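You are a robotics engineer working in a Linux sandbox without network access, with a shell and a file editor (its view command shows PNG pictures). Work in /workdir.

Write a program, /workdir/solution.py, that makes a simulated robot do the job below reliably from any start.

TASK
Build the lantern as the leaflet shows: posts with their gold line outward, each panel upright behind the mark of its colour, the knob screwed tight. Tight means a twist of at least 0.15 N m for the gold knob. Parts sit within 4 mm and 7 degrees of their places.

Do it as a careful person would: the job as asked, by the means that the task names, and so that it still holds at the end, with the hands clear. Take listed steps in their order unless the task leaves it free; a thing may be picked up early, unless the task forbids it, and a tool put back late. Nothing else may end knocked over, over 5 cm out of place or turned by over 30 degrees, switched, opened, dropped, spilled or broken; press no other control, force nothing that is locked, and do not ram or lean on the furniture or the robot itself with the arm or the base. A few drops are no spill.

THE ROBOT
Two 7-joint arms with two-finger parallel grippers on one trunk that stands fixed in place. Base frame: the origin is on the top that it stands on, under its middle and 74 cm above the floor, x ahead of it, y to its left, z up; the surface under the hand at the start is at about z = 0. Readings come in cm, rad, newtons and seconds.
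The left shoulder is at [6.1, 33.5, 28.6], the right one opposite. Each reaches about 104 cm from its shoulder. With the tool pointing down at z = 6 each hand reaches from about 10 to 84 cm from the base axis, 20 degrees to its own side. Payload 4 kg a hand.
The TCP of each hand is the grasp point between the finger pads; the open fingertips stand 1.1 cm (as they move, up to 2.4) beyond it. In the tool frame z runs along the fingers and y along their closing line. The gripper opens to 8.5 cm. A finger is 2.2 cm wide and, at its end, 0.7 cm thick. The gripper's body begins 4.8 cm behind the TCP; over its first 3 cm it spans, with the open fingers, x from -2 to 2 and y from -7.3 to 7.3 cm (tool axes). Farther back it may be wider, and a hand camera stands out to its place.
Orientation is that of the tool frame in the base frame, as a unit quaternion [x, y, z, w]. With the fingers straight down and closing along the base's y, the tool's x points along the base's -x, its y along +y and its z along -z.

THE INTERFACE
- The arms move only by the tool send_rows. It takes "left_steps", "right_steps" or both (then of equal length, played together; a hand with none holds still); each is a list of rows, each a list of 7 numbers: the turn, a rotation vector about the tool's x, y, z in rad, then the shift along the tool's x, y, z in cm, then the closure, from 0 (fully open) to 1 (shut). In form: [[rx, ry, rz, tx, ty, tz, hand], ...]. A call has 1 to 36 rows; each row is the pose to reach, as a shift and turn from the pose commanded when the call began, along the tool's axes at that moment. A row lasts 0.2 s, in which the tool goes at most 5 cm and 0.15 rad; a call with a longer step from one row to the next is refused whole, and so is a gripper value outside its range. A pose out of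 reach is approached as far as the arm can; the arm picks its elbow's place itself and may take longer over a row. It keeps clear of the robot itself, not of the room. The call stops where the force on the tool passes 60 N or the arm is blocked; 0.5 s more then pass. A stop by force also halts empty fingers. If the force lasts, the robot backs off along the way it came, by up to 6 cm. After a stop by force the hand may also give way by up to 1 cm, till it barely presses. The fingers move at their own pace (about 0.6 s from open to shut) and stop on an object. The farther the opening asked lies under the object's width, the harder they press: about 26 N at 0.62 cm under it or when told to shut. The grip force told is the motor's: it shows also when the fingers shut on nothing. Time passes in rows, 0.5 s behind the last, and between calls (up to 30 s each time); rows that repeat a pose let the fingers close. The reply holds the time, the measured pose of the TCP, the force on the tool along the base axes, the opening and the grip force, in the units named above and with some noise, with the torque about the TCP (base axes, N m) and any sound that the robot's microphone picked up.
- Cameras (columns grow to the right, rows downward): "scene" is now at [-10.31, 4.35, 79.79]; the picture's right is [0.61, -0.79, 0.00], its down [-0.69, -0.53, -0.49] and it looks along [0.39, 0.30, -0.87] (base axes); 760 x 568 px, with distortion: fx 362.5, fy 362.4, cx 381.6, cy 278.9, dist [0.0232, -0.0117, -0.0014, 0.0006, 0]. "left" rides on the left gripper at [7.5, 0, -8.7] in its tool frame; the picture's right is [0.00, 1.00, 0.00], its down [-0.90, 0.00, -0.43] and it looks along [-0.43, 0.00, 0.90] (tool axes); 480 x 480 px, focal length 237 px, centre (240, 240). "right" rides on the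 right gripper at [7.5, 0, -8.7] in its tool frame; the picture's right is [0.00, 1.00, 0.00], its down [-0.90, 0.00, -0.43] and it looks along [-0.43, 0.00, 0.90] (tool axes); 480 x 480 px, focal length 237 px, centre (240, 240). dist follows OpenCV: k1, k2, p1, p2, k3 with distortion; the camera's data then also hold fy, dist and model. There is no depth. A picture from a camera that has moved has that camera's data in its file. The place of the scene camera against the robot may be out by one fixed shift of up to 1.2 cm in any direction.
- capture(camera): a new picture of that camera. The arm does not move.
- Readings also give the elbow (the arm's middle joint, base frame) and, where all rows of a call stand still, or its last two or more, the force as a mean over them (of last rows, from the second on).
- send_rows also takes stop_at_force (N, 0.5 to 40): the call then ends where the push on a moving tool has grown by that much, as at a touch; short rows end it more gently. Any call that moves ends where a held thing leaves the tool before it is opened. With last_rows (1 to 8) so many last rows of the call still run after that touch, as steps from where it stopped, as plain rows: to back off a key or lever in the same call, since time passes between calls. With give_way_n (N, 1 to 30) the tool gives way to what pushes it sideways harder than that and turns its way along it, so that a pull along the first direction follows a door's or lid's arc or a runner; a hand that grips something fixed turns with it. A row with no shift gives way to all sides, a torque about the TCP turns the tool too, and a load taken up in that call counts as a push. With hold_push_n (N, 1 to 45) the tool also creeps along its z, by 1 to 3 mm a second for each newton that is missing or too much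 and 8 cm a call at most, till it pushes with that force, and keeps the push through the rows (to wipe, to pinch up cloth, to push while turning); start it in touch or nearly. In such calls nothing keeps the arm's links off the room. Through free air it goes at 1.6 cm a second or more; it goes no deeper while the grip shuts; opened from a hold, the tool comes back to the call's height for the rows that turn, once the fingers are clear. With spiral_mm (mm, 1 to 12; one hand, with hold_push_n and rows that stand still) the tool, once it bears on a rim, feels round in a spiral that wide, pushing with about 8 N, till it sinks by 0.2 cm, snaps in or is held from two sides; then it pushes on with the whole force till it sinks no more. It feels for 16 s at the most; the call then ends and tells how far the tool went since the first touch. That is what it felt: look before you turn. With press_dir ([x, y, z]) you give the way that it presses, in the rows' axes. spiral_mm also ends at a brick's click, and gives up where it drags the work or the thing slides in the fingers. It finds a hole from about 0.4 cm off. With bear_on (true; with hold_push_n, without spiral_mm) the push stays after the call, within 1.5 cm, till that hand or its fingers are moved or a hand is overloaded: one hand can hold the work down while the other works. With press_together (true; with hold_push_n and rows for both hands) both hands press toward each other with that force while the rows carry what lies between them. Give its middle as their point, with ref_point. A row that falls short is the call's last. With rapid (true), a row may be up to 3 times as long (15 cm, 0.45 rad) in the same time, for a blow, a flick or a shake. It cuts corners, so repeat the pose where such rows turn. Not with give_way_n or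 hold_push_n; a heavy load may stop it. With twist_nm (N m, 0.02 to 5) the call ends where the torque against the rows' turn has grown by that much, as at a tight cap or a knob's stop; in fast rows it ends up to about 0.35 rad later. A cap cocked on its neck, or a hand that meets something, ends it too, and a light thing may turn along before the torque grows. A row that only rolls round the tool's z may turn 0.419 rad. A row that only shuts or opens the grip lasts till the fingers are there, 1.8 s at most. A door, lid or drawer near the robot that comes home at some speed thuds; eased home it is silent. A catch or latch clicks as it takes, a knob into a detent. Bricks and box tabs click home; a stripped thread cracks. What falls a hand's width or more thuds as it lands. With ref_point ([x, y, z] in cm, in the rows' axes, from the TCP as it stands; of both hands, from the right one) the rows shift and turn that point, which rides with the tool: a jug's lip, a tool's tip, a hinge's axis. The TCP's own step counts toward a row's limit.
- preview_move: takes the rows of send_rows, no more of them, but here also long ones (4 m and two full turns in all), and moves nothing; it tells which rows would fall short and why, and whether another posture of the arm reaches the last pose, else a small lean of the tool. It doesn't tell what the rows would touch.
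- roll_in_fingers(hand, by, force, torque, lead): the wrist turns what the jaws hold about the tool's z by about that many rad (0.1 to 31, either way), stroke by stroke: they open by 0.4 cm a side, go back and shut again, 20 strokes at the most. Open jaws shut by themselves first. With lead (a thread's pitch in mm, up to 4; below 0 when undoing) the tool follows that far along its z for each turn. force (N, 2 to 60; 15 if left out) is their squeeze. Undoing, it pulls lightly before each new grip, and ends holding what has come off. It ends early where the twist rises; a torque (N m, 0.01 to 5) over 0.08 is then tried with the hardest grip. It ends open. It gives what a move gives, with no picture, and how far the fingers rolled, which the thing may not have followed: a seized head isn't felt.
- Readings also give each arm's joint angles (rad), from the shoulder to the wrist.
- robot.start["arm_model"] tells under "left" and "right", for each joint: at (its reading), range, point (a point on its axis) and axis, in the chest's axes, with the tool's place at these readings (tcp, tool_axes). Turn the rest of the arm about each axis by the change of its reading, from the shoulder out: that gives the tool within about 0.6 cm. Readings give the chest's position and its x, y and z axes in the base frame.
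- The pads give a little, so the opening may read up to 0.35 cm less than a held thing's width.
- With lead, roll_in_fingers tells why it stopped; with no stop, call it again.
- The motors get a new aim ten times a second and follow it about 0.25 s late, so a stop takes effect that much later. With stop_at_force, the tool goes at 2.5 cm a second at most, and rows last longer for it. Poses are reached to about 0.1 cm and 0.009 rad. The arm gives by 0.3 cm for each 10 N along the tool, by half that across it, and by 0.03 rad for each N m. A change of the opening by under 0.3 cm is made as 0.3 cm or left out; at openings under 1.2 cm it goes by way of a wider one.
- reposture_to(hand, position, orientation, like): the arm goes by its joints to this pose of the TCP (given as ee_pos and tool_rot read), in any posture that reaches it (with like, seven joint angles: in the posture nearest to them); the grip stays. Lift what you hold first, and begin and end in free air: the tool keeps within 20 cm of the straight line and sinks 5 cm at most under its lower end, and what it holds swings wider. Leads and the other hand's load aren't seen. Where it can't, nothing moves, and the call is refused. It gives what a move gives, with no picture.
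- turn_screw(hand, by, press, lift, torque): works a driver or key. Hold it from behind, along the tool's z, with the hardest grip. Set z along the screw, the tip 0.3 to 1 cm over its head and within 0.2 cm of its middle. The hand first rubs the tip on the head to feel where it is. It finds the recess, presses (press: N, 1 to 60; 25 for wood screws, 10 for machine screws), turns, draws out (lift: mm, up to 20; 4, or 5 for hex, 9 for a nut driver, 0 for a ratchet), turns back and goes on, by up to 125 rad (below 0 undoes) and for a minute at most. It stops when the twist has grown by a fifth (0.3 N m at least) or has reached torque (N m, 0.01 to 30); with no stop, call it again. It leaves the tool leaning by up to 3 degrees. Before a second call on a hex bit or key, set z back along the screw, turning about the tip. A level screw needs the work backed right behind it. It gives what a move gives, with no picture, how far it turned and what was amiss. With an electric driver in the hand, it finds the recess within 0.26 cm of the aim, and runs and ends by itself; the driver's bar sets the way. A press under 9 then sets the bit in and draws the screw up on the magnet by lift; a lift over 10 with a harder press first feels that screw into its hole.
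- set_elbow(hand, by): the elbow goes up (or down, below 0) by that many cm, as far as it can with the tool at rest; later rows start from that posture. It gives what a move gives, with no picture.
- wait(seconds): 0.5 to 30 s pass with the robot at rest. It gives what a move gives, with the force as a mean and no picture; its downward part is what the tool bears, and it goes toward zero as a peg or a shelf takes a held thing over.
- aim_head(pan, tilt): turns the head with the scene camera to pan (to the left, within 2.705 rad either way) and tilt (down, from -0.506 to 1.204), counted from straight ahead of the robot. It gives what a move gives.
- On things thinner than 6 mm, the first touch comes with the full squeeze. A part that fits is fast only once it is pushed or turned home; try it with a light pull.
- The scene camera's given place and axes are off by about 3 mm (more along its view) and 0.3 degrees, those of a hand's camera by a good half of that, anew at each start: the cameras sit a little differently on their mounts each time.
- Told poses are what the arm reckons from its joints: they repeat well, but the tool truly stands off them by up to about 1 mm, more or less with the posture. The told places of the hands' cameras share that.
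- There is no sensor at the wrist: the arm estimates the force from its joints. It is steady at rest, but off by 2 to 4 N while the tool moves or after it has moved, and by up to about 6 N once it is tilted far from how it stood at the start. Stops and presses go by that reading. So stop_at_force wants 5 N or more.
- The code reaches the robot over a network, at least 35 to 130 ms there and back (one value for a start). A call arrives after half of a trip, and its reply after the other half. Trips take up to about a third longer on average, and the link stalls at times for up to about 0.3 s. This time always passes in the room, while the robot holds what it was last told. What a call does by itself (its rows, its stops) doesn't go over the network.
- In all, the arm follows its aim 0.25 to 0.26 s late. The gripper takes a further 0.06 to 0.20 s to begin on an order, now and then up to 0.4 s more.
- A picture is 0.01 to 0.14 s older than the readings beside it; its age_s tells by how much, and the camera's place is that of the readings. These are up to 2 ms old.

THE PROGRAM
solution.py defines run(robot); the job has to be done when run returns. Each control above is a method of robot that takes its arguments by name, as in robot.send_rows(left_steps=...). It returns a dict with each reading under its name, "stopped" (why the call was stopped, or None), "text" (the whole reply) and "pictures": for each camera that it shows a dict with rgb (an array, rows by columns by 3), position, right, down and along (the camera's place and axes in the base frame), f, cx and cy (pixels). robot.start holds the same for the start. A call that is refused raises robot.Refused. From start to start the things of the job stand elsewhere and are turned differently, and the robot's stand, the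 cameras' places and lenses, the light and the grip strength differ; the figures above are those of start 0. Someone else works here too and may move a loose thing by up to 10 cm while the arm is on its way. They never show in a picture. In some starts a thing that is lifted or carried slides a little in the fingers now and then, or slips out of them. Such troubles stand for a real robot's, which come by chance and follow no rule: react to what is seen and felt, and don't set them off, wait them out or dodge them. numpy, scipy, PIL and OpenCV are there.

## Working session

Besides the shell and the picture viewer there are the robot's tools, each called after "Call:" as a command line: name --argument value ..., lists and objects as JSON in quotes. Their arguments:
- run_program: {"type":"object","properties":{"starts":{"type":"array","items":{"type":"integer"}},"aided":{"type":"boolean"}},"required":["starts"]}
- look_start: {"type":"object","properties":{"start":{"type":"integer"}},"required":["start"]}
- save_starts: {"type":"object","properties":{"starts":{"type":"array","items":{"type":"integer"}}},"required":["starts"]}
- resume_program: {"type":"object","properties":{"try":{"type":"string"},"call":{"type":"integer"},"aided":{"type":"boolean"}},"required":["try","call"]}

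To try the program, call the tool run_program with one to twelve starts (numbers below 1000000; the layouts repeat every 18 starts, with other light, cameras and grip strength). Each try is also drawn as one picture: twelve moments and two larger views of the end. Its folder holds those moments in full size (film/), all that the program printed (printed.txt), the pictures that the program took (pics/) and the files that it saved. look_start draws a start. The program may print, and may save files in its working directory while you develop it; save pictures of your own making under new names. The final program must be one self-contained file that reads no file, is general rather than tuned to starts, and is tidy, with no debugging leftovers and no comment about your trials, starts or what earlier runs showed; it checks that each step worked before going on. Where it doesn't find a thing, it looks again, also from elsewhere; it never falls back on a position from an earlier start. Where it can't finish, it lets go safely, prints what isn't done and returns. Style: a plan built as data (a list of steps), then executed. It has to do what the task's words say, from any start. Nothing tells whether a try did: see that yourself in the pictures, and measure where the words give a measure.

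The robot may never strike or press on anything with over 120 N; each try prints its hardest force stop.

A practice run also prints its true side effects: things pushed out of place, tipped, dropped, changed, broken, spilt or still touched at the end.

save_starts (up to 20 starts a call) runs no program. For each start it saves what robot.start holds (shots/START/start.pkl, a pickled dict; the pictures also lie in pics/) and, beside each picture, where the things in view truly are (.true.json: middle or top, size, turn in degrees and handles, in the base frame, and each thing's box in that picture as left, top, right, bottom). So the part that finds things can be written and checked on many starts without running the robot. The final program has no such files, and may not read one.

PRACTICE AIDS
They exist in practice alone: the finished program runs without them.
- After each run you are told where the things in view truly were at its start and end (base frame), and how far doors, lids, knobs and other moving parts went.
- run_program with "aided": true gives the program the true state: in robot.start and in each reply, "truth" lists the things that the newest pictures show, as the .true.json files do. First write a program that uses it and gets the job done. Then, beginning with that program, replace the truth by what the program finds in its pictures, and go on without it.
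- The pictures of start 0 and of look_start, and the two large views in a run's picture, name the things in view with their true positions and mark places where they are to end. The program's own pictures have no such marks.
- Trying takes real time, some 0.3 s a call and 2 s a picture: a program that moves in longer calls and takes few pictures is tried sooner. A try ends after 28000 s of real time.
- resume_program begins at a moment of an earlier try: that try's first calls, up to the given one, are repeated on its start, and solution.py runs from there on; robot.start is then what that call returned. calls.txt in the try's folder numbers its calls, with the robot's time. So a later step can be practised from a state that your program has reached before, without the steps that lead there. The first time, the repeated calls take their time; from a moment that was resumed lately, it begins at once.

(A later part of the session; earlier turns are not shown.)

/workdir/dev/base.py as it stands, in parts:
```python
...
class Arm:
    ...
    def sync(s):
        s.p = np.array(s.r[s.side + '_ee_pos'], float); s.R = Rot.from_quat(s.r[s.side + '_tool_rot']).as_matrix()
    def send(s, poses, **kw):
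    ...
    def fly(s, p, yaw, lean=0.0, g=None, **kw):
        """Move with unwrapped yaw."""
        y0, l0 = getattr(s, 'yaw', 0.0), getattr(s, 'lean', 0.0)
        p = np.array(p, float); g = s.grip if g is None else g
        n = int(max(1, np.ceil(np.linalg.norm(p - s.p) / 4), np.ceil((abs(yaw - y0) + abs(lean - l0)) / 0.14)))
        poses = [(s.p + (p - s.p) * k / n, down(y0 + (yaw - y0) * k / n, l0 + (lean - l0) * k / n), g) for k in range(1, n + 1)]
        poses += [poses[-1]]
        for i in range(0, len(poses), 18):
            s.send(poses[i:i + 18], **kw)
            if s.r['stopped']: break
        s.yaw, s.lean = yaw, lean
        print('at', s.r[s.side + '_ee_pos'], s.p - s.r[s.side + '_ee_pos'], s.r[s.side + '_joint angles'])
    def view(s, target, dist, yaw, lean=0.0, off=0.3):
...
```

```bash
cd /workdir; ls runs; ls runs/004_start0/pics | grep png | tr '\n' ' '
```

```text
002_start1
003_start0
004_start0
000_left.png 000_right.png 000_scene.png 002_left.png 004_left.png 007_left.png 009_left.png 012_left.png 014_left.png 018_left.png 020_left.png 023_left.png 025_left.png 028_left.png 030_left.png 036_left.png 041_left.png 043_left.png 046_left.png 049_left.png 
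```

```bash
cd /workdir; cat > dev/crop.py <<'E'
import sys, cv2, numpy as np
# crop.py out cols scale x0 y0 x1 y1 files...
out=sys.argv[1]; cols=int(sys.argv[2]); sc=float(sys.argv[3]); x0,y0,x1,y1=map(int,sys.argv[4:8]); fs=sys.argv[8:]
ims=[cv2.resize(cv2.imread(f)[y0:y1,x0:x1],None,fx=sc,fy=sc,interpolation=cv2.INTER_CUBIC if sc>1 else cv2.INTER_AREA) for f in fs]
h=max(i.shape[0] for i in ims); w=max(i.shape[1] for i in ims)
rows=(len(ims)+cols-1)//cols
M=np.zeros((rows*h,cols*w,3),np.uint8)
for k,(i,f) in enumerate(zip(ims,fs)):
    cv2.putText(i,f[-22:],(3,12),cv2.FONT_HERSHEY_SIMPLEX,0.4,(0,255,255),1)
    M[k//cols*h:k//cols*h+i.shape[0],k%cols*w:k%cols*w+i.shape[1]]=i
cv2.imwrite(out,M)
E
P=runs/004_start0/pics; python3 dev/crop.py dev/a.png 2 2 20 0 460 330 $P/{018,025,030,036,043,049}_left.png
```

```text
(no output)
```

View /workdir/dev/a.png

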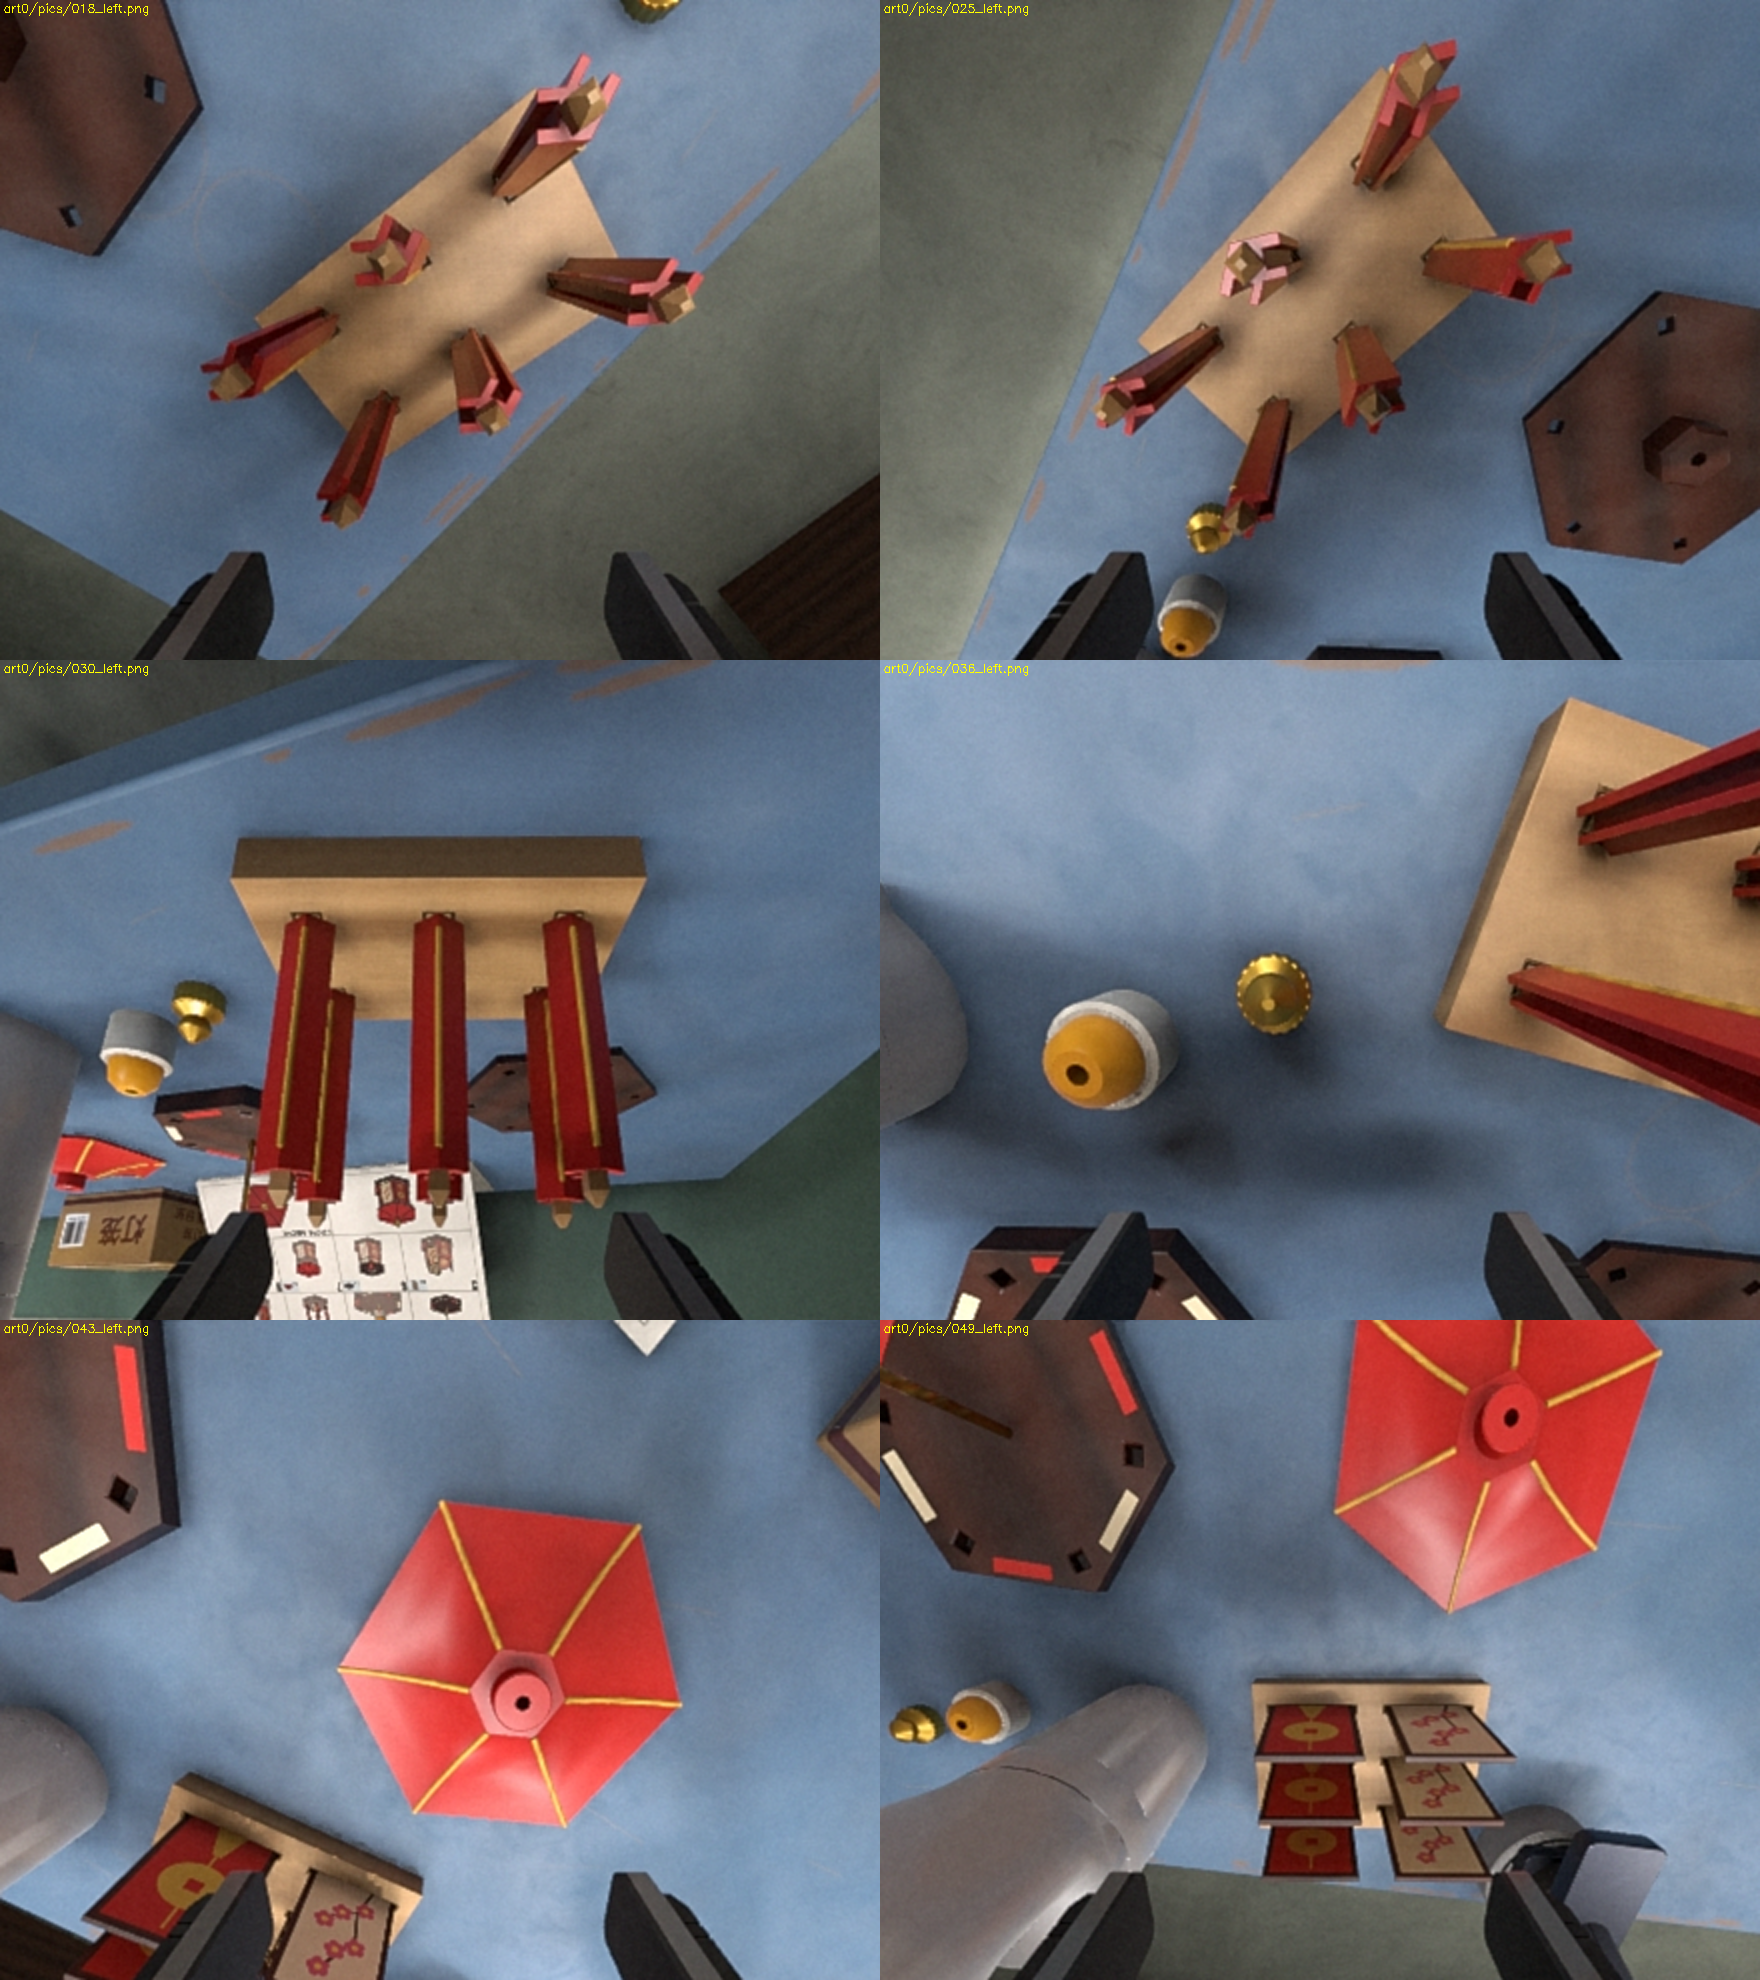

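```bash
cd /workdir; cat > dev/vis.py <<'E'
import numpy as np, cv2, pickle
from scipy.spatial.transform import Rotation as Rot
from scipy.optimize import least_squares
from scipy.ndimage import map_coordinates
np.set_printoptions(precision=3, suppress=True, linewidth=160)
class View:
    def __init__(s, pic, cal=None):
        s.rgb = pic['rgb']; s.img = cv2.GaussianBlur(s.rgb.astype(np.float32), (0, 0), 0.6)
        s.p0 = np.array(pic['position'], float)
        s.R0 = Rot.from_matrix(np.array([pic['right'], pic['down'], pic['along']]).T).as_matrix()
        s.f, s.c = pic['f'], np.array([pic['cx'], pic['cy']]) - 0.5
        s.set(np.zeros(6) if cal is None else cal)
    def set(s, cal):
        s.p = s.p0 + s.R0 @ cal[:3]; s.R = s.R0 @ Rot.from_rotvec(cal[3:6]).as_matrix()
    def px(s, X):
        q = (np.asarray(X) - s.p) @ s.R
        return q[..., :2] / q[..., 2:] * s.f + s.c
    def ray(s, uv):
        uv = np.asarray(uv, float)
        return np.concatenate([(uv - s.c) / s.f, np.ones(uv.shape[:-1] + (1,))], -1) @ s.R.T
    def at(s, uv, img=None):
        img = s.img if img is None else img
        return np.stack([map_coordinates(img[..., k], [uv[..., 1], uv[..., 0]], order=1, mode='nearest') for k in range(3)], -1)
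    def rect(s, o, ex, ey, w, h, res):
        u, v = np.meshgrid(np.arange(-w, w, res), -np.arange(-h, h, res))
        uv = s.px(np.asarray(o) + u[..., None] * ex + v[..., None] * ey).astype(np.float32)
        return cv2.remap(s.rgb, uv[..., 0], uv[..., 1], cv2.INTER_CUBIC)
def grid(im, w, h, res, step=1.0):
    im = im.copy()
    for x in np.arange(-np.floor(w / step) * step, w, step):
        for y in np.arange(-np.floor(h / step) * step, h, step):
            cv2.circle(im, (int(round((x + w) / res)), int(round((h - y) / res))), 2 if abs(x) + abs(y) > 1e-6 else 4, (0, 255, 0), -1)
    return im
def save(name, ims, cols):
    h = max(i.shape[0] for i in ims); w = max(i.shape[1] for i in ims); rows = (len(ims) + cols - 1) // cols
    M = np.zeros((rows * h, cols * w, 3), np.uint8)
    for k, i in enumerate(ims): M[k // cols * h:k // cols * h + i.shape[0], k % cols * w:k % cols * w + i.shape[1]] = i
    cv2.imwrite(name, M[..., ::-1])
def Rz(a): return Rot.from_euler('z', a).as_matrix()
def edges_measure(v, segs, reach, n=8):
    A, B = segs[:, 0], segs[:, 1]
    t = (np.arange(n) + 0.5) / n * 0.7 + 0.15
    X = A[:, None] + (B - A)[:, None] * t[None, :, None]
    uv = v.px(X); d = v.px(B) - v.px(A); nrm = np.stack([-d[:, 1], d[:, 0]], 1); nrm /= np.linalg.norm(nrm, axis=1)[:, None]
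    s = np.arange(-reach, reach + 0.01, 0.25)
    P = uv[:, :, None] + nrm[:, None, None] * s[None, None, :, None]
    prof = v.at(P).mean(1)
    g = np.linalg.norm(prof[:, 4:] - prof[:, :-4], axis=-1); s = s[2:-2]
    k = g.argmax(1); 
    w = np.clip(g - 0.6 * g.max(1, keepdims=True), 0, None) * (abs(s[None] - s[k][:, None]) < 1.6)
    off = (w * s).sum(1) / w.sum(1)
    mid = v.px((A + B) / 2)
    ok = (uv.min((1, 2)) > 3) & (uv[..., 0].max(1) < 476) & (uv[..., 1].max(1) < 272) & (g.max(1) > 6)
    return mid + nrm * off[:, None], nrm, ok
def poly(pts, split=1):
    pts = np.array(pts, float); out = []
    for a, b in zip(pts, np.roll(pts, -1, 0)):
        for k in range(split): out.append([a + (b - a) * k / split, a + (b - a) * (k + 1) / split])
    return out
def fit(views, model, x0, free, cal=None, fitcal=False, reaches=(5, 3, 2, 2), verbose=True):
    x = dict(x0); cal = np.zeros(6) if cal is None else np.array(cal)
    for reach in reaches:
        M = []
        for v in views:
            v.set(cal); S, vis = model(x, v); m, n, ok = edges_measure(v, S, reach); M.append((m, n, ok & vis))
        def res(q):
            y = dict(x); y.update(zip(free, q)); c = q[len(free):] if fitcal else cal; out = []
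            for v, (m, n, ok) in zip(views, M):
                v.set(c); S, _ = model(y, v); out.append((((v.px(S.mean(1)) - m) * n).sum(1))[ok])
            if fitcal: out.append(c / np.array([.2] * 3 + [.004] * 3) * 0.3)
            return np.concatenate(out)
        r = least_squares(res, [x[k] for k in free] + (list(cal) if fitcal else []), loss='soft_l1', f_scale=0.2)
        x.update(zip(free, r.x)); cal = r.x[len(free):] if fitcal else cal
    if verbose: print({k: round(float(x[k]), 3) for k in free}, 'cal', cal[:3], cal[3:] * 1000, 'mad', np.median(abs(r.fun)), len(r.fun))
    for v in views: v.set(cal)
    return x, cal
def draw(v, S, sc=3):
    im = cv2.resize(v.rgb, None, fx=sc, fy=sc, interpolation=cv2.INTER_CUBIC)
    for a, b in (v.px(S) + 0.5) * sc - 0.5:
        cv2.line(im, tuple((a * 16).astype(int)), tuple((b * 16).astype(int)), (0, 255, 0), 1, cv2.LINE_AA, 4)
    return im
def place(S, x): return np.array(S) @ Rz(x['a']).T + [x['x'], x['y'], 0]
def foot(x, v):
    S = []; z = x['z']
    S += poly([Rz(np.pi / 6 + k * np.pi / 3) @ [x['R'], 0, z] for k in range(6)] if x.get('o') else [Rz(k * np.pi / 3) @ [x['R'], 0, z] for k in range(6)], 2)
    vis = []
    for k in range(6):
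        R = Rz(k * np.pi / 3); r, w, w2 = x['hr'], x['hw'], x['hw2']
        S += poly([R @ p for p in ([r - w, -w2, z], [r + w, -w2, z], [r + w, w2, z], [r - w, w2, z])])
        R = Rz(k * np.pi / 3 + np.pi / 6); r, w, l = x['mr'], x['mw'], x['ml']
        S += poly([R @ p for p in ([r - w, -l, z], [r + w, -l, z], [r + w, l, z], [r - w, l, z])])
    return place(S, x), np.ones(len(S), bool)
E
cat > dev/t1.py <<'E'
from vis import *
sh=pickle.load(open('../runs/004_start0/shots.pkl','rb'))
V=[View(s['pictures']['left']) for s in sh]
x=dict(x=24.7,y=40.3,a=np.radians(29),z=2.0,R=9.2,hr=7.4,hw=.52,hw2=.52,mr=7.3,mw=.45,ml=1.8)
x,cal=fit(V[:6],foot,x,['x','y','a','z'],fitcal=True)
x,cal=fit(V[:6],foot,x,list(x),cal,fitcal=True)
x,cal=fit(V[:6]+V[13:16],foot,x,list(x),cal,fitcal=True)
pickle.dump(cal,open('cal0.pkl','wb'))
for v in V: v.set(cal)
R=Rz(x['a']); ims=[grid(v.rect([x['x'],x['y'],x['z']],R[:,0],R[:,1],10,9,0.025),10,9,0.025) for v in (V[0],)]
ims.append(draw(V[0],foot(x,V[0])[0],4)[260:980,560:1360])
save('a.png',ims,2)
E
cd dev; python3 t1.py
```

```text
{'x': 24.724, 'y': 40.322, 'a': 0.513, 'z': 1.609} cal [0.018 0.003 0.   ] [ 0.298 -1.148 -0.366] mad 0.5336937458241336 366
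{'x': 24.718, 'y': 40.323, 'a': 0.512, 'z': 2.435, 'R': 8.865, 'hr': 7.1, 'hw': 0.587, 'hw2': 0.591, 'mr': 7.144, 'mw': 0.436, 'ml': 1.819} cal [0.017 0.136 0.042] [ 1.048 -1.067 -0.139] mad 0.16077083686627766 366
{'x': 24.719, 'y': 40.323, 'a': 0.513, 'z': 2.108, 'R': 8.941, 'hr': 7.178, 'hw': 0.59, 'hw2': 0.592, 'mr': 7.215, 'mw': 0.44, 'ml': 1.837} cal [0.042 0.158 0.049] [ 3.361 -1.692 -0.679] mad 0.1677339989075673 420/workdir/dev/vis.py:51: RuntimeWarning: invalid value encountered in divide
  off = (w * s).sum(1) / w.sum(1)
```

View /workdir/dev/a.png

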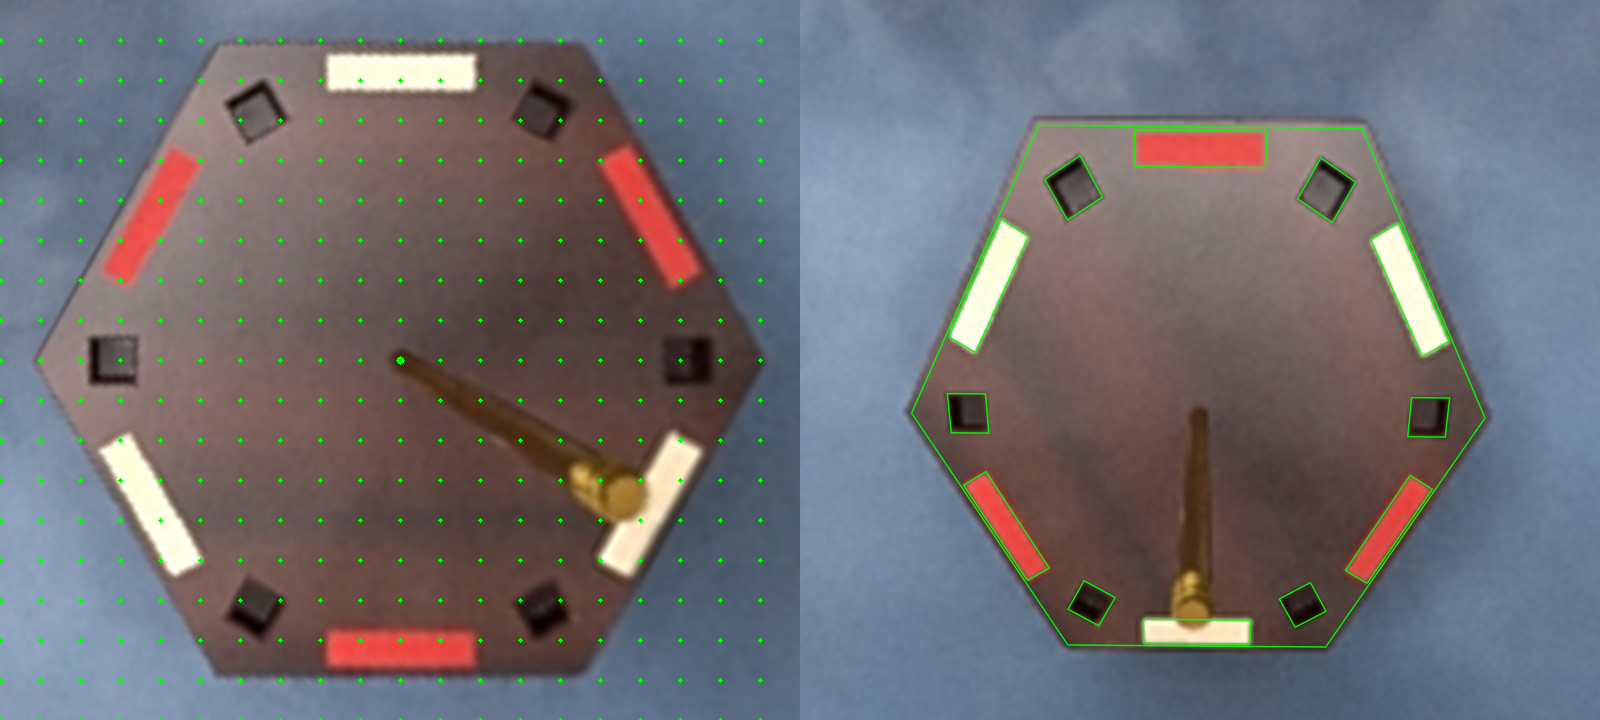

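```bash
cd /workdir/dev; cat > t2.py <<'E'
from vis import *
sh=pickle.load(open('../runs/004_start0/shots.pkl','rb'))
cal=pickle.load(open('cal0.pkl','rb'))
V=[View(s['pictures']['left'],cal) for s in sh]
R=Rz(np.radians(165)); ims=[]
for i,c in ((6,(1.4,66.1)),(6,(2.8,71.4)),(7,(1.4,66.1)),(8,(0,60.8)),(9,(1.4,66.1)),(10,(6.3,64.8))):
    ims.append(grid(V[i].rect([c[0],c[1],13.0],R[:,0],R[:,1],2,2,0.01),2,2,0.01,0.5))
save('a.png',ims,3)
v=V[11]
c=np.array([1.4,66.1,0])
ims=[grid(v.rect(c+[0,0,13]+R[:,0]*0.3,R[:,1],np.array([0,0,1.]),2,2.5,0.01),2,2.5,0.01,0.5),grid(v.rect(c+[0,0,2]+R[:,0]*0.7,R[:,1],np.array([0,0,1.]),2,2.5,0.01),2,2.5,0.01,0.5)]
c=np.array([4.9,59.5,0]); v=V[12]
ims.append(grid(v.rect(c+[0,0,2],R[:,0],np.array([0,0,1.]),2,2.5,0.01),2,2.5,0.01,0.5))
save('b.png',ims,3)
E
python3 t2.py
```

```text
(no output)
```

View /workdir/dev/a.png

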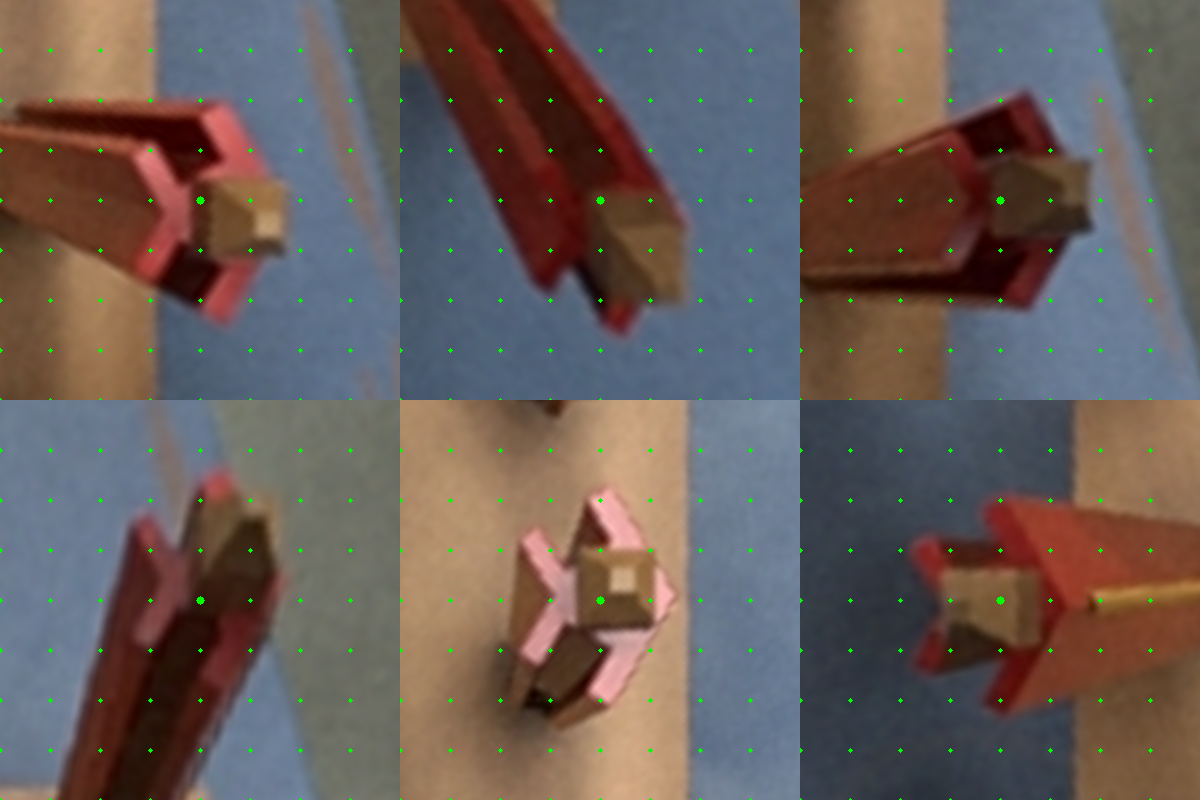

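View /workdir/dev/b.png

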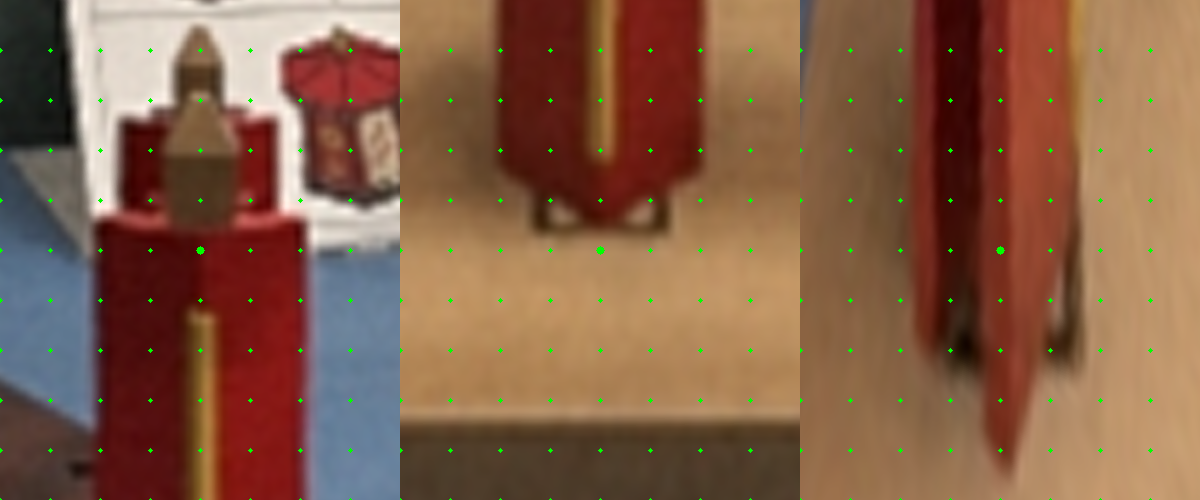

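```bash
cd /workdir/dev; cat > kin.py <<'E'
import numpy as np, cv2, pickle
from scipy.spatial.transform import Rotation as Rot
np.set_printoptions(precision=3, suppress=True, linewidth=160)

def turn(axis, angle):
    return cv2.Rodrigues(np.asarray(axis, float) * angle)[0]
def rotvec(R):
    return Rot.from_matrix(R).as_rotvec()
X, Y, Z = np.eye(3)
def down(yaw, lean=0.0):
    return turn(Z, yaw) @ turn(Y, np.pi - lean)

class Chain:
    def __init__(s, start, side):
        m = start['arm_model'][side]
        C, o = np.array(start['chest axes'], float).T, np.array(start['chest position'], float)
        s.at = np.array(m['at']); s.lo, s.hi = np.array(m['range']).T
        s.points = np.array(m['point']) @ C.T + o
        s.axes = np.array(m['axis']) @ C.T; s.axes /= np.linalg.norm(s.axes, axis=1)[:, None]
        s.tcp = C @ m['tcp'] + o
        s.tool = Rot.from_matrix(C @ np.array(m['tool_axes']).T).as_matrix()
    def fk(s, q):
        R, t = np.eye(3), np.zeros(3); P, A = np.empty((7, 3)), np.empty((7, 3))
        for i in range(7):
            P[i], A[i] = R @ s.points[i] + t, R @ s.axes[i]
            R = R @ turn(s.axes[i], q[i] - s.at[i]); t = P[i] - R @ s.points[i]
        return R @ s.tcp + t, R @ s.tool, P, A
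    def ik(s, p, R, q, free=(0, 1, 3, 4, 5, 6), margin=0.06):
        q = np.array(q, float); free = list(free)
        for _ in range(40):
            p1, R1, P, A = s.fk(q)
            e = np.r_[(p - p1) / 30, cv2.Rodrigues(R @ R1.T)[0].ravel()]
            if np.abs(e).max() < 3e-4: return q
            J = np.c_[np.cross(A, p1 - P) / 30, A].T[:, free]
            d = J.T @ np.linalg.solve(J @ J.T + 1e-4 * np.eye(6), e)
            q[free] += d * min(1, 0.5 / np.abs(d).max())
            q[6] = (q[6] + np.pi) % (2 * np.pi) - np.pi
            q[:6] = np.clip(q[:6], s.lo[:6] + margin, s.hi[:6] - margin)
        return None
    def postures(s, p, R, swivels=(0, -0.4, 0.4, -0.8, 0.8)):
        w = p - R[:, 2] * 31 - s.points[0]
        out = []
        for j3 in swivels:
            q = s.ik(p, R, [-np.arctan2(w[1], w[0]) * -s.axes[0][2], 0.3, j3, 1.5, 0, 1.3, 0])
            if q is not None and abs(q[6]) < s.hi[6] - 0.1: out.append(q)
        return out

class Arm:
    def __init__(s, robot, side, shots):
        s.robot, s.side, s.shots = robot, side, shots
        s.chain = Chain(robot.start, side)
        s.r = robot.start
        s.sync(); s.grip = 0.0
    @property
    def q(s): return np.array(s.r[s.side + '_joint angles'])
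    def meas(s):
        return np.array(s.r[s.side + '_ee_pos'], float), Rot.from_quat(s.r[s.side + '_tool_rot']).as_matrix()
    def sync(s): s.p, s.R = s.meas()
    def say(s, tag=''):
        p, R = s.meas(); g = lambda k: s.r[s.side + '_' + k]
        extra = [l for l in s.r['text'].split('\n') if not l.startswith(('left', 'right', 'chest', 'head', 'time'))]
        print(tag, 't', s.r['time_s'], 'p', p, 'err', p - s.p, 'rerr', rotvec(R @ s.R.T), 'F', g('wrist_force'), 'T', g('ft_torque'), 'w', g('gripper_width'), g('finger_force'), 'q', s.q, extra)
    def send(s, poses, **kw):
        rows = [list(rotvec(s.R.T @ R)) + list(s.R.T @ (p - s.p)) + [g] for p, R, g in poses]
        rows = [[float(v) for v in r] for r in rows]
        s.r = s.robot.send_rows(**{s.side + '_steps': rows}, **kw)
        s.p, s.R, s.grip = poses[-1]
        if s.r['stopped']:
            s.say('STOP'); s.sync()
        return s.r
    def go(s, p=None, R=None, w=None, step=3.0, turn_=0.14, hold=1, **kw):
        p = s.p if p is None else np.array(p, float); R = s.R if R is None else R; g = s.grip if w is None else 1 - w / 8.5
        rv = rotvec(s.R.T @ R)
        n = int(max(1, np.ceil(np.linalg.norm(p - s.p) / step), np.ceil(np.linalg.norm(rv) / turn_)))
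        poses = [(s.p + (p - s.p) * k / n, s.R @ turn(rv, k / n), g) for k in range(1, n + 1)]
        poses += [poses[-1]] * hold
        for i in range(0, len(poses), 20):
            s.send(poses[i:i + 20], **kw)
            if s.r['stopped']: break
        return s.r
    def jump(s, p, R):
        p = np.array(p, float)
        qs = s.chain.postures(p, R)
        kw = dict(like=[float(v) for v in qs[0]]) if qs else {}
        s.r = s.robot.reposture_to(hand=s.side, position=[float(v) for v in p], orientation=[float(v) for v in Rot.from_matrix(R).as_quat()], **kw)
        s.p, s.R = p, R
        s.say('jump ' + str(qs[0] if qs else None))
    def shot(s, cam=None):
        r = s.robot.capture(camera=cam or s.side)
        r['left'] = s.r
        s.shots.append(r)
        return r
E
python3 - <<'E'
from kin import *
import time
d=pickle.load(open('../shots/12/start.pkl','rb'))
for side in ('left','right'):
    c=Chain(d,side); print(c.fk(d[side+'_joint angles'])[0], d[side+'_ee_pos'])
c=Chain(d,'left')
print(c.fk(np.zeros(7))[2], c.fk(np.zeros(7))[0])
t=time.time();print(c.postures(np.array([48,48,20.]),down(-2.5)));print(time.time()-t)
print(c.fk([0.557, -1.208, 1.243, 1.967, 1.101, 1.714, 1.382])[0],[0.38, 69.56, 18.12])
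c=Chain(d,'right')
print(c.postures(np.array([40,15,30.]),down(1.2,1.0)))
import json
seen={}
for cam in ['scene','left','right']:
    for t in json.load(open(f'/workdir/shots/12/pics/000_{cam}.true.json'))['things']: seen[(t['name'],tuple(t['centre']))]=t
for k in sorted(seen): print(k,seen[k]['yaw'])
E
```

```text
[43.112 62.583 31.952] [43.16, 62.58, 31.93]
[37.677  0.5   31.267] [37.62, 0.5, 31.28]
[[  6.01   33.01   15.75 ]
 [  6.011  33.552  28.58 ]
 [  6.01   34.181  49.619]
 [  6.018  33.546  70.657]
 [  6.02   32.905  91.498]
 [  6.022  32.894 102.094]
 [  6.029  32.881 118.834]] [  6.038  32.884 133.044]
[array([-0.346,  0.428,  0.   ,  1.673, -0.   ,  1.04 , -0.296]), array([-0.62 ,  0.464, -0.4  ,  1.662,  0.202,  1.056, -0.483]), array([-0.067,  0.44 ,  0.4  ,  1.684, -0.192,  1.056, -0.114]), array([-0.864,  0.56 , -0.8  ,  1.653,  0.437,  1.117, -0.697]), array([ 0.19 ,  0.508,  0.8  ,  1.694, -0.4  ,  1.111,  0.087])]
0.007166147232055664
[ 0.372 69.601 18.119] [0.38, 69.56, 18.12]
[array([ 0.765,  0.287,  0.   ,  2.07 , -1.99 ,  0.398, -0.875]), array([ 0.446,  0.318, -0.4  ,  2.059, -2.121,  0.283, -0.691]), array([ 1.087,  0.294,  0.4  ,  2.081, -1.928,  0.513, -0.983]), array([ 1.39 ,  0.347,  0.8  ,  2.091, -1.89 ,  0.655, -1.075])]
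('cream lantern panel', (19.3, 39.6, 6.0)) -128.0
('cream lantern panel', (22.4, 37.2, 6.0)) -128.0
('gold knob', (33.7, 55.1, 1.3)) -138.0
('lantern crown', (66.1, 60.8, 1.4)) -47.0
('lantern foot', (48.2, 48.4, 9.9)) 132.0
('lantern lamp', (41.4, 62.0, 2.4)) -155.0
('lantern post', (52.2, 75.1, 7.6)) 151.0
('lantern post', (54.8, 79.9, 7.6)) 151.0
('lantern post', (56.6, 72.7, 7.6)) 151.0
('lantern post', (57.5, 84.8, 7.6)) 151.0
('lantern post', (59.2, 77.5, 7.6)) 151.0
('lantern post', (61.9, 82.4, 7.6)) 151.0
('lantern roof', (36.0, 29.6, 2.3)) -120.0
('red lantern panel', (21.2, 48.7, 6.0)) -128.0
('red lantern panel', (24.4, 46.3, 6.0)) -128.0
('red lantern panel', (27.6, 43.8, 6.0)) -128.0
```

```bash
cd /workdir; cat dev/kin.py > solution.py; cat >> solution.py <<'E'

def run(robot):
    shots = []
    L, Rr = Arm(robot, 'left', shots), Arm(robot, 'right', shots)
    rad = np.radians
    Rr.jump([38, 20, 32], down(1.2, 1.13))
    for k in range(4):
        L.jump([48.2 + 3 * np.cos(-1 - k * 1.3), 48.4 + 3 * np.sin(-1 - k * 1.3), 25 + 2 * k], down(-1 - k * 1.3)); L.shot()
    for name, xy, yaw, z, w0, up, yaws in [('post', (52.2, 75.1), -119, 12.8, 3.2, 7, (-111, -201)), ('panel', (27.6, 43.8), -128, 11.6, 2.5, 6, (-201, -111)),
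                                  ('lamp', (41.4, 62.0), -150, 2.8, 6.5, 1, (-201,)), ('crown', (66.1, 60.8), -167, 3.2, 6.5, 1, (-201,)), ('roof', (36.0, 29.6), -180, 5.6, 6.5, 1, (-201,))]:
        print(name)
        L.jump([xy[0], xy[1], 30], down(rad(yaw)))
        L.go([xy[0], xy[1], z + 8], w=w0); L.shot()
        L.go([xy[0], xy[1], z], step=2, stop_at_force=15); L.say('down')
        L.go(w=0, hold=4); L.say('shut'); L.shot()
        L.go([xy[0], xy[1], z + 3], step=1); L.say('lift')
        L.go([xy[0], xy[1], 38]); L.say('up'); L.shot()
        for y in yaws:
            L.jump([43 + (up < 2) * 1.5, 33 + (up < 2) * 4, 28 + up + (up < 2) * 4], down(rad(y))); L.shot('right')
        L.go(R=down(rad(yaws[-1]) , -0.0)); 
        if up < 2:
            L.go(R=turn([np.sin(1.2), -np.cos(1.2), 0], -0.8) @ L.R); L.shot('right')
        L.go(L.p + [0, 0, 38 - L.p[2]])
        L.jump([xy[0], xy[1], 38], down(rad(yaw)))
        L.go([xy[0], xy[1], z + 3]); L.shot()
        L.go([xy[0], xy[1], z], step=1, stop_at_force=10); L.say('back')
        L.go(w=w0, hold=3)
        L.go([xy[0], xy[1], 30])
    L.jump([36, 55, 30], down(-2.4)); L.go([30, 52, 18]); L.shot()
    pickle.dump(shots, open('shots.pkl', 'wb'))
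E
```

```text
(no output)
```

Call:
run_program --starts '[12]'

```text
start 12: the program crashed; ended at 57 s after 25 calls; force stops 0; side effects: lantern post is still touched; picture: runs/005_start12/film.png
truly, at the start (base frame, cm): lantern foot middle [48.2, 48.4, 9.9], turned 132.0 degrees; lantern lamp middle [41.4, 62.0, 2.4], turned -155.0 degrees; lantern post middle [57.5, 84.8, 7.6], turned 151.0 degrees; red lantern panel middle [21.2, 48.7, 6.0], turned -128.0 degrees; lantern post middle [54.8, 79.9, 7.6], turned 151.0 degrees; lantern post middle [52.2, 75.1, 7.6], turned 151.0 degrees; red lantern panel middle [24.4, 46.3, 6.0], turned -128.0 degrees; lantern post middle [61.9, 82.4, 7.6], turned 151.0 degrees; cream lantern panel middle [19.3, 39.6, 6.0], turned -128.0 degrees; lantern post middle [59.2, 77.5, 7.6], turned 151.0 degrees; red lantern panel middle [27.6, 43.8, 6.0], turned -128.0 degrees; lantern post middle [56.6, 72.7, 7.6], turned 151.0 degrees; cream lantern panel middle [22.4, 37.2, 6.0], turned -128.0 degrees; lantern crown middle [66.1, 60.8, 1.4], turned -47.0 degrees; lantern roof middle [36.0, 29.6, 2.3], turned -120.0 degrees; gold knob middle [33.7, 55.1, 1.3], turned -138.0 degrees
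truly, at the end (base frame, cm): lantern foot middle [48.2, 48.4, 9.9], turned 132.0 degrees; lantern lamp middle [41.4, 62.0, 2.4], turned -155.0 degrees; lantern post middle [57.5, 84.8, 7.6], turned 151.0 degrees; red lantern panel middle [21.2, 48.7, 6.0], turned -128.0 degrees; lantern post middle [54.8, 79.9, 7.6], turned 151.0 degrees; cream lantern panel middle [16.1, 42.1, 6.0], turned -128.0 degrees; lantern post middle [43.0, 33.0, 32.9], turned 69.0 degrees; red lantern panel middle [24.4, 46.3, 6.0], turned -128.0 degrees; lantern post middle [61.9, 82.4, 7.6], turned 151.0 degrees; cream lantern panel middle [19.3, 39.6, 6.0], turned -128.0 degrees; lantern post middle [59.2, 77.5, 7.6], turned 151.0 degrees; red lantern panel middle [27.6, 43.8, 6.0], turned -128.0 degrees; lantern post middle [56.6, 72.7, 7.6], turned 151.0 degrees; cream lantern panel middle [22.4, 37.2, 6.0], turned -128.0 degrees; lantern crown middle [66.1, 60.8, 1.4], turned -47.0 degrees; lantern roof middle [36.0, 29.6, 2.3], turned -120.0 degrees
0.38  -0.016  1.374  0.003  1.388  2.161] []
post
jump [-0.741  0.841  0.     0.592  0.     1.709 -0.323] t 33.3 p [52.15 75.11 30.  ] err [-0.05  0.01  0.  ] rerr [-0.007  0.     0.001] F [0.0, 0.7, 0.3] T [-0.14, -0.07, 0.07] w 8.51 0.1 q [-0.731  0.843  0.044  0.586 -0.037  1.716 -0.311] []
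down t 39.0 p [52.24 75.09 12.78] err [ 0.04 -0.01 -0.02] rerr [0.002 0.004 0.001] F [1.1, -0.7, -0.2] T [0.1, 0.13, 0.12] w 3.16 0.1 q [-0.737  0.904  0.003  1.019  0.     1.22  -0.326] []
shut t 40.8 p [52.24 75.1  12.81] err [0.04 0.   0.01] rerr [0.002 0.004 0.001] F [0.9, -0.6, 0.3] T [0.13, 0.14, 0.12] w 1.57 31.3 q [-0.737  0.904  0.005  1.019  0.002  1.22  -0.326] []
lift t 42.3 p [52.24 75.07 15.83] err [ 0.04 -0.03  0.03] rerr [0.002 0.004 0.001] F [0.9, -1.2, -1.1] T [0.23, 0.26, -0.07] w 1.57 31.6 q [-0.735  0.878  0.007  0.974 -0.002  1.293 -0.326] []
up t 44.6 p [52.09 75.03 36.28] err [-0.11 -0.07 -1.72] rerr [0.001 0.003 0.001] F [-0.3, -0.6, 0.4] T [0.1, -0.01, -0.08] w 1.57 31.5 q [-0.738  0.974  0.031  0.098 -0.026  2.072 -0.323] []
jump [-0.003  0.139  0.     1.568 -0.     1.434 -1.201] t 49.1 p [42.98 32.97 34.95] err [-0.02 -0.03 -0.05] rerr [ 0.    -0.    -0.001] F [0.9, -0.1, 1.1] T [0.19, 0.15, -0.03] w 1.57 32.1 q [-0.038  0.141 -0.04   1.569  0.005  1.433 -1.208] []
jump [-0.003  0.139  0.     1.568 -0.     1.434  0.37 ] t 54.6 p [43.01 32.96 34.96] err [ 0.01 -0.04 -0.04] rerr [ 0.006 -0.001  0.   ] F [0.2, 0.4, -0.2] T [-0.04, 0.06, 0.02] w 1.57 31.5 q [-0.023  0.14  -0.028  1.569  0.009  1.433  0.36 ] []
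Traceback (most recent call last):
  File "solution.py", line 116, in run
    L.jump([xy[0], xy[1], 38], down(rad(yaw)))
    ~~~~~~^^^^^^^^^^^^^^^^^^^^^^^^^^^^^^^^^^^^
  File "solution.py", line 85, in jump
    s.r = s.robot.reposture_to(hand=s.side, position=[float(v) for v in p], orientation=[float(v) for v in Rot.from_matrix(R).as_quat()], **kw)
          ~~~~~~~~~~~~~~~~~~~~^^^^^^^^^^^^^^^^^^^^^^^^^^^^^^^^^^^^^^^^^^^^^^^^^^^^^^^^^^^^^^^^^^^^^^^^^^^^^^^^^^^^^^^^^^^^^^^^^^^^^^^^^^^^^^^^^
Refused: it found no way there; nothing moved
```

```bash
cd /workdir; ls runs; ls runs/005_start12/pics | grep png | tr '\n' ' '
```

```text
002_start1
003_start0
004_start0
005_start12
000_left.png 000_right.png 000_scene.png 004_left.png 007_left.png 009_left.png 012_left.png 016_left.png 020_left.png 024_left.png 026_right.png 029_right.png 
```

```bash
cd /workdir; sed -i 's/xy\[1\], 38\]/xy[1], 31]/g; s/38 - L.p\[2\]/34 - L.p[2]/' solution.py; sed -i 's/L.jump(\[xy\[0\], xy\[1\], 30\]/L.jump([xy[0], xy[1], 28]/; s/L.go(\[xy\[0\], xy\[1\], 30\])/L.go([xy[0], xy[1], 28])/' solution.py; sed -i "s/(52.2, 75.1), -119, 12.8/(52.2, 75.1), -119, 12.6/; s/xy\[1\], 31\]/xy[1], 31 if name != 'crown' else 28]/g" solution.py; grep -n "31 if" solution.py
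```

```text
109:        L.go([xy[0], xy[1], 31 if name != 'crown' else 28]); L.say('up'); L.shot()
116:        L.jump([xy[0], xy[1], 31 if name != 'crown' else 28], down(rad(yaw)))
```

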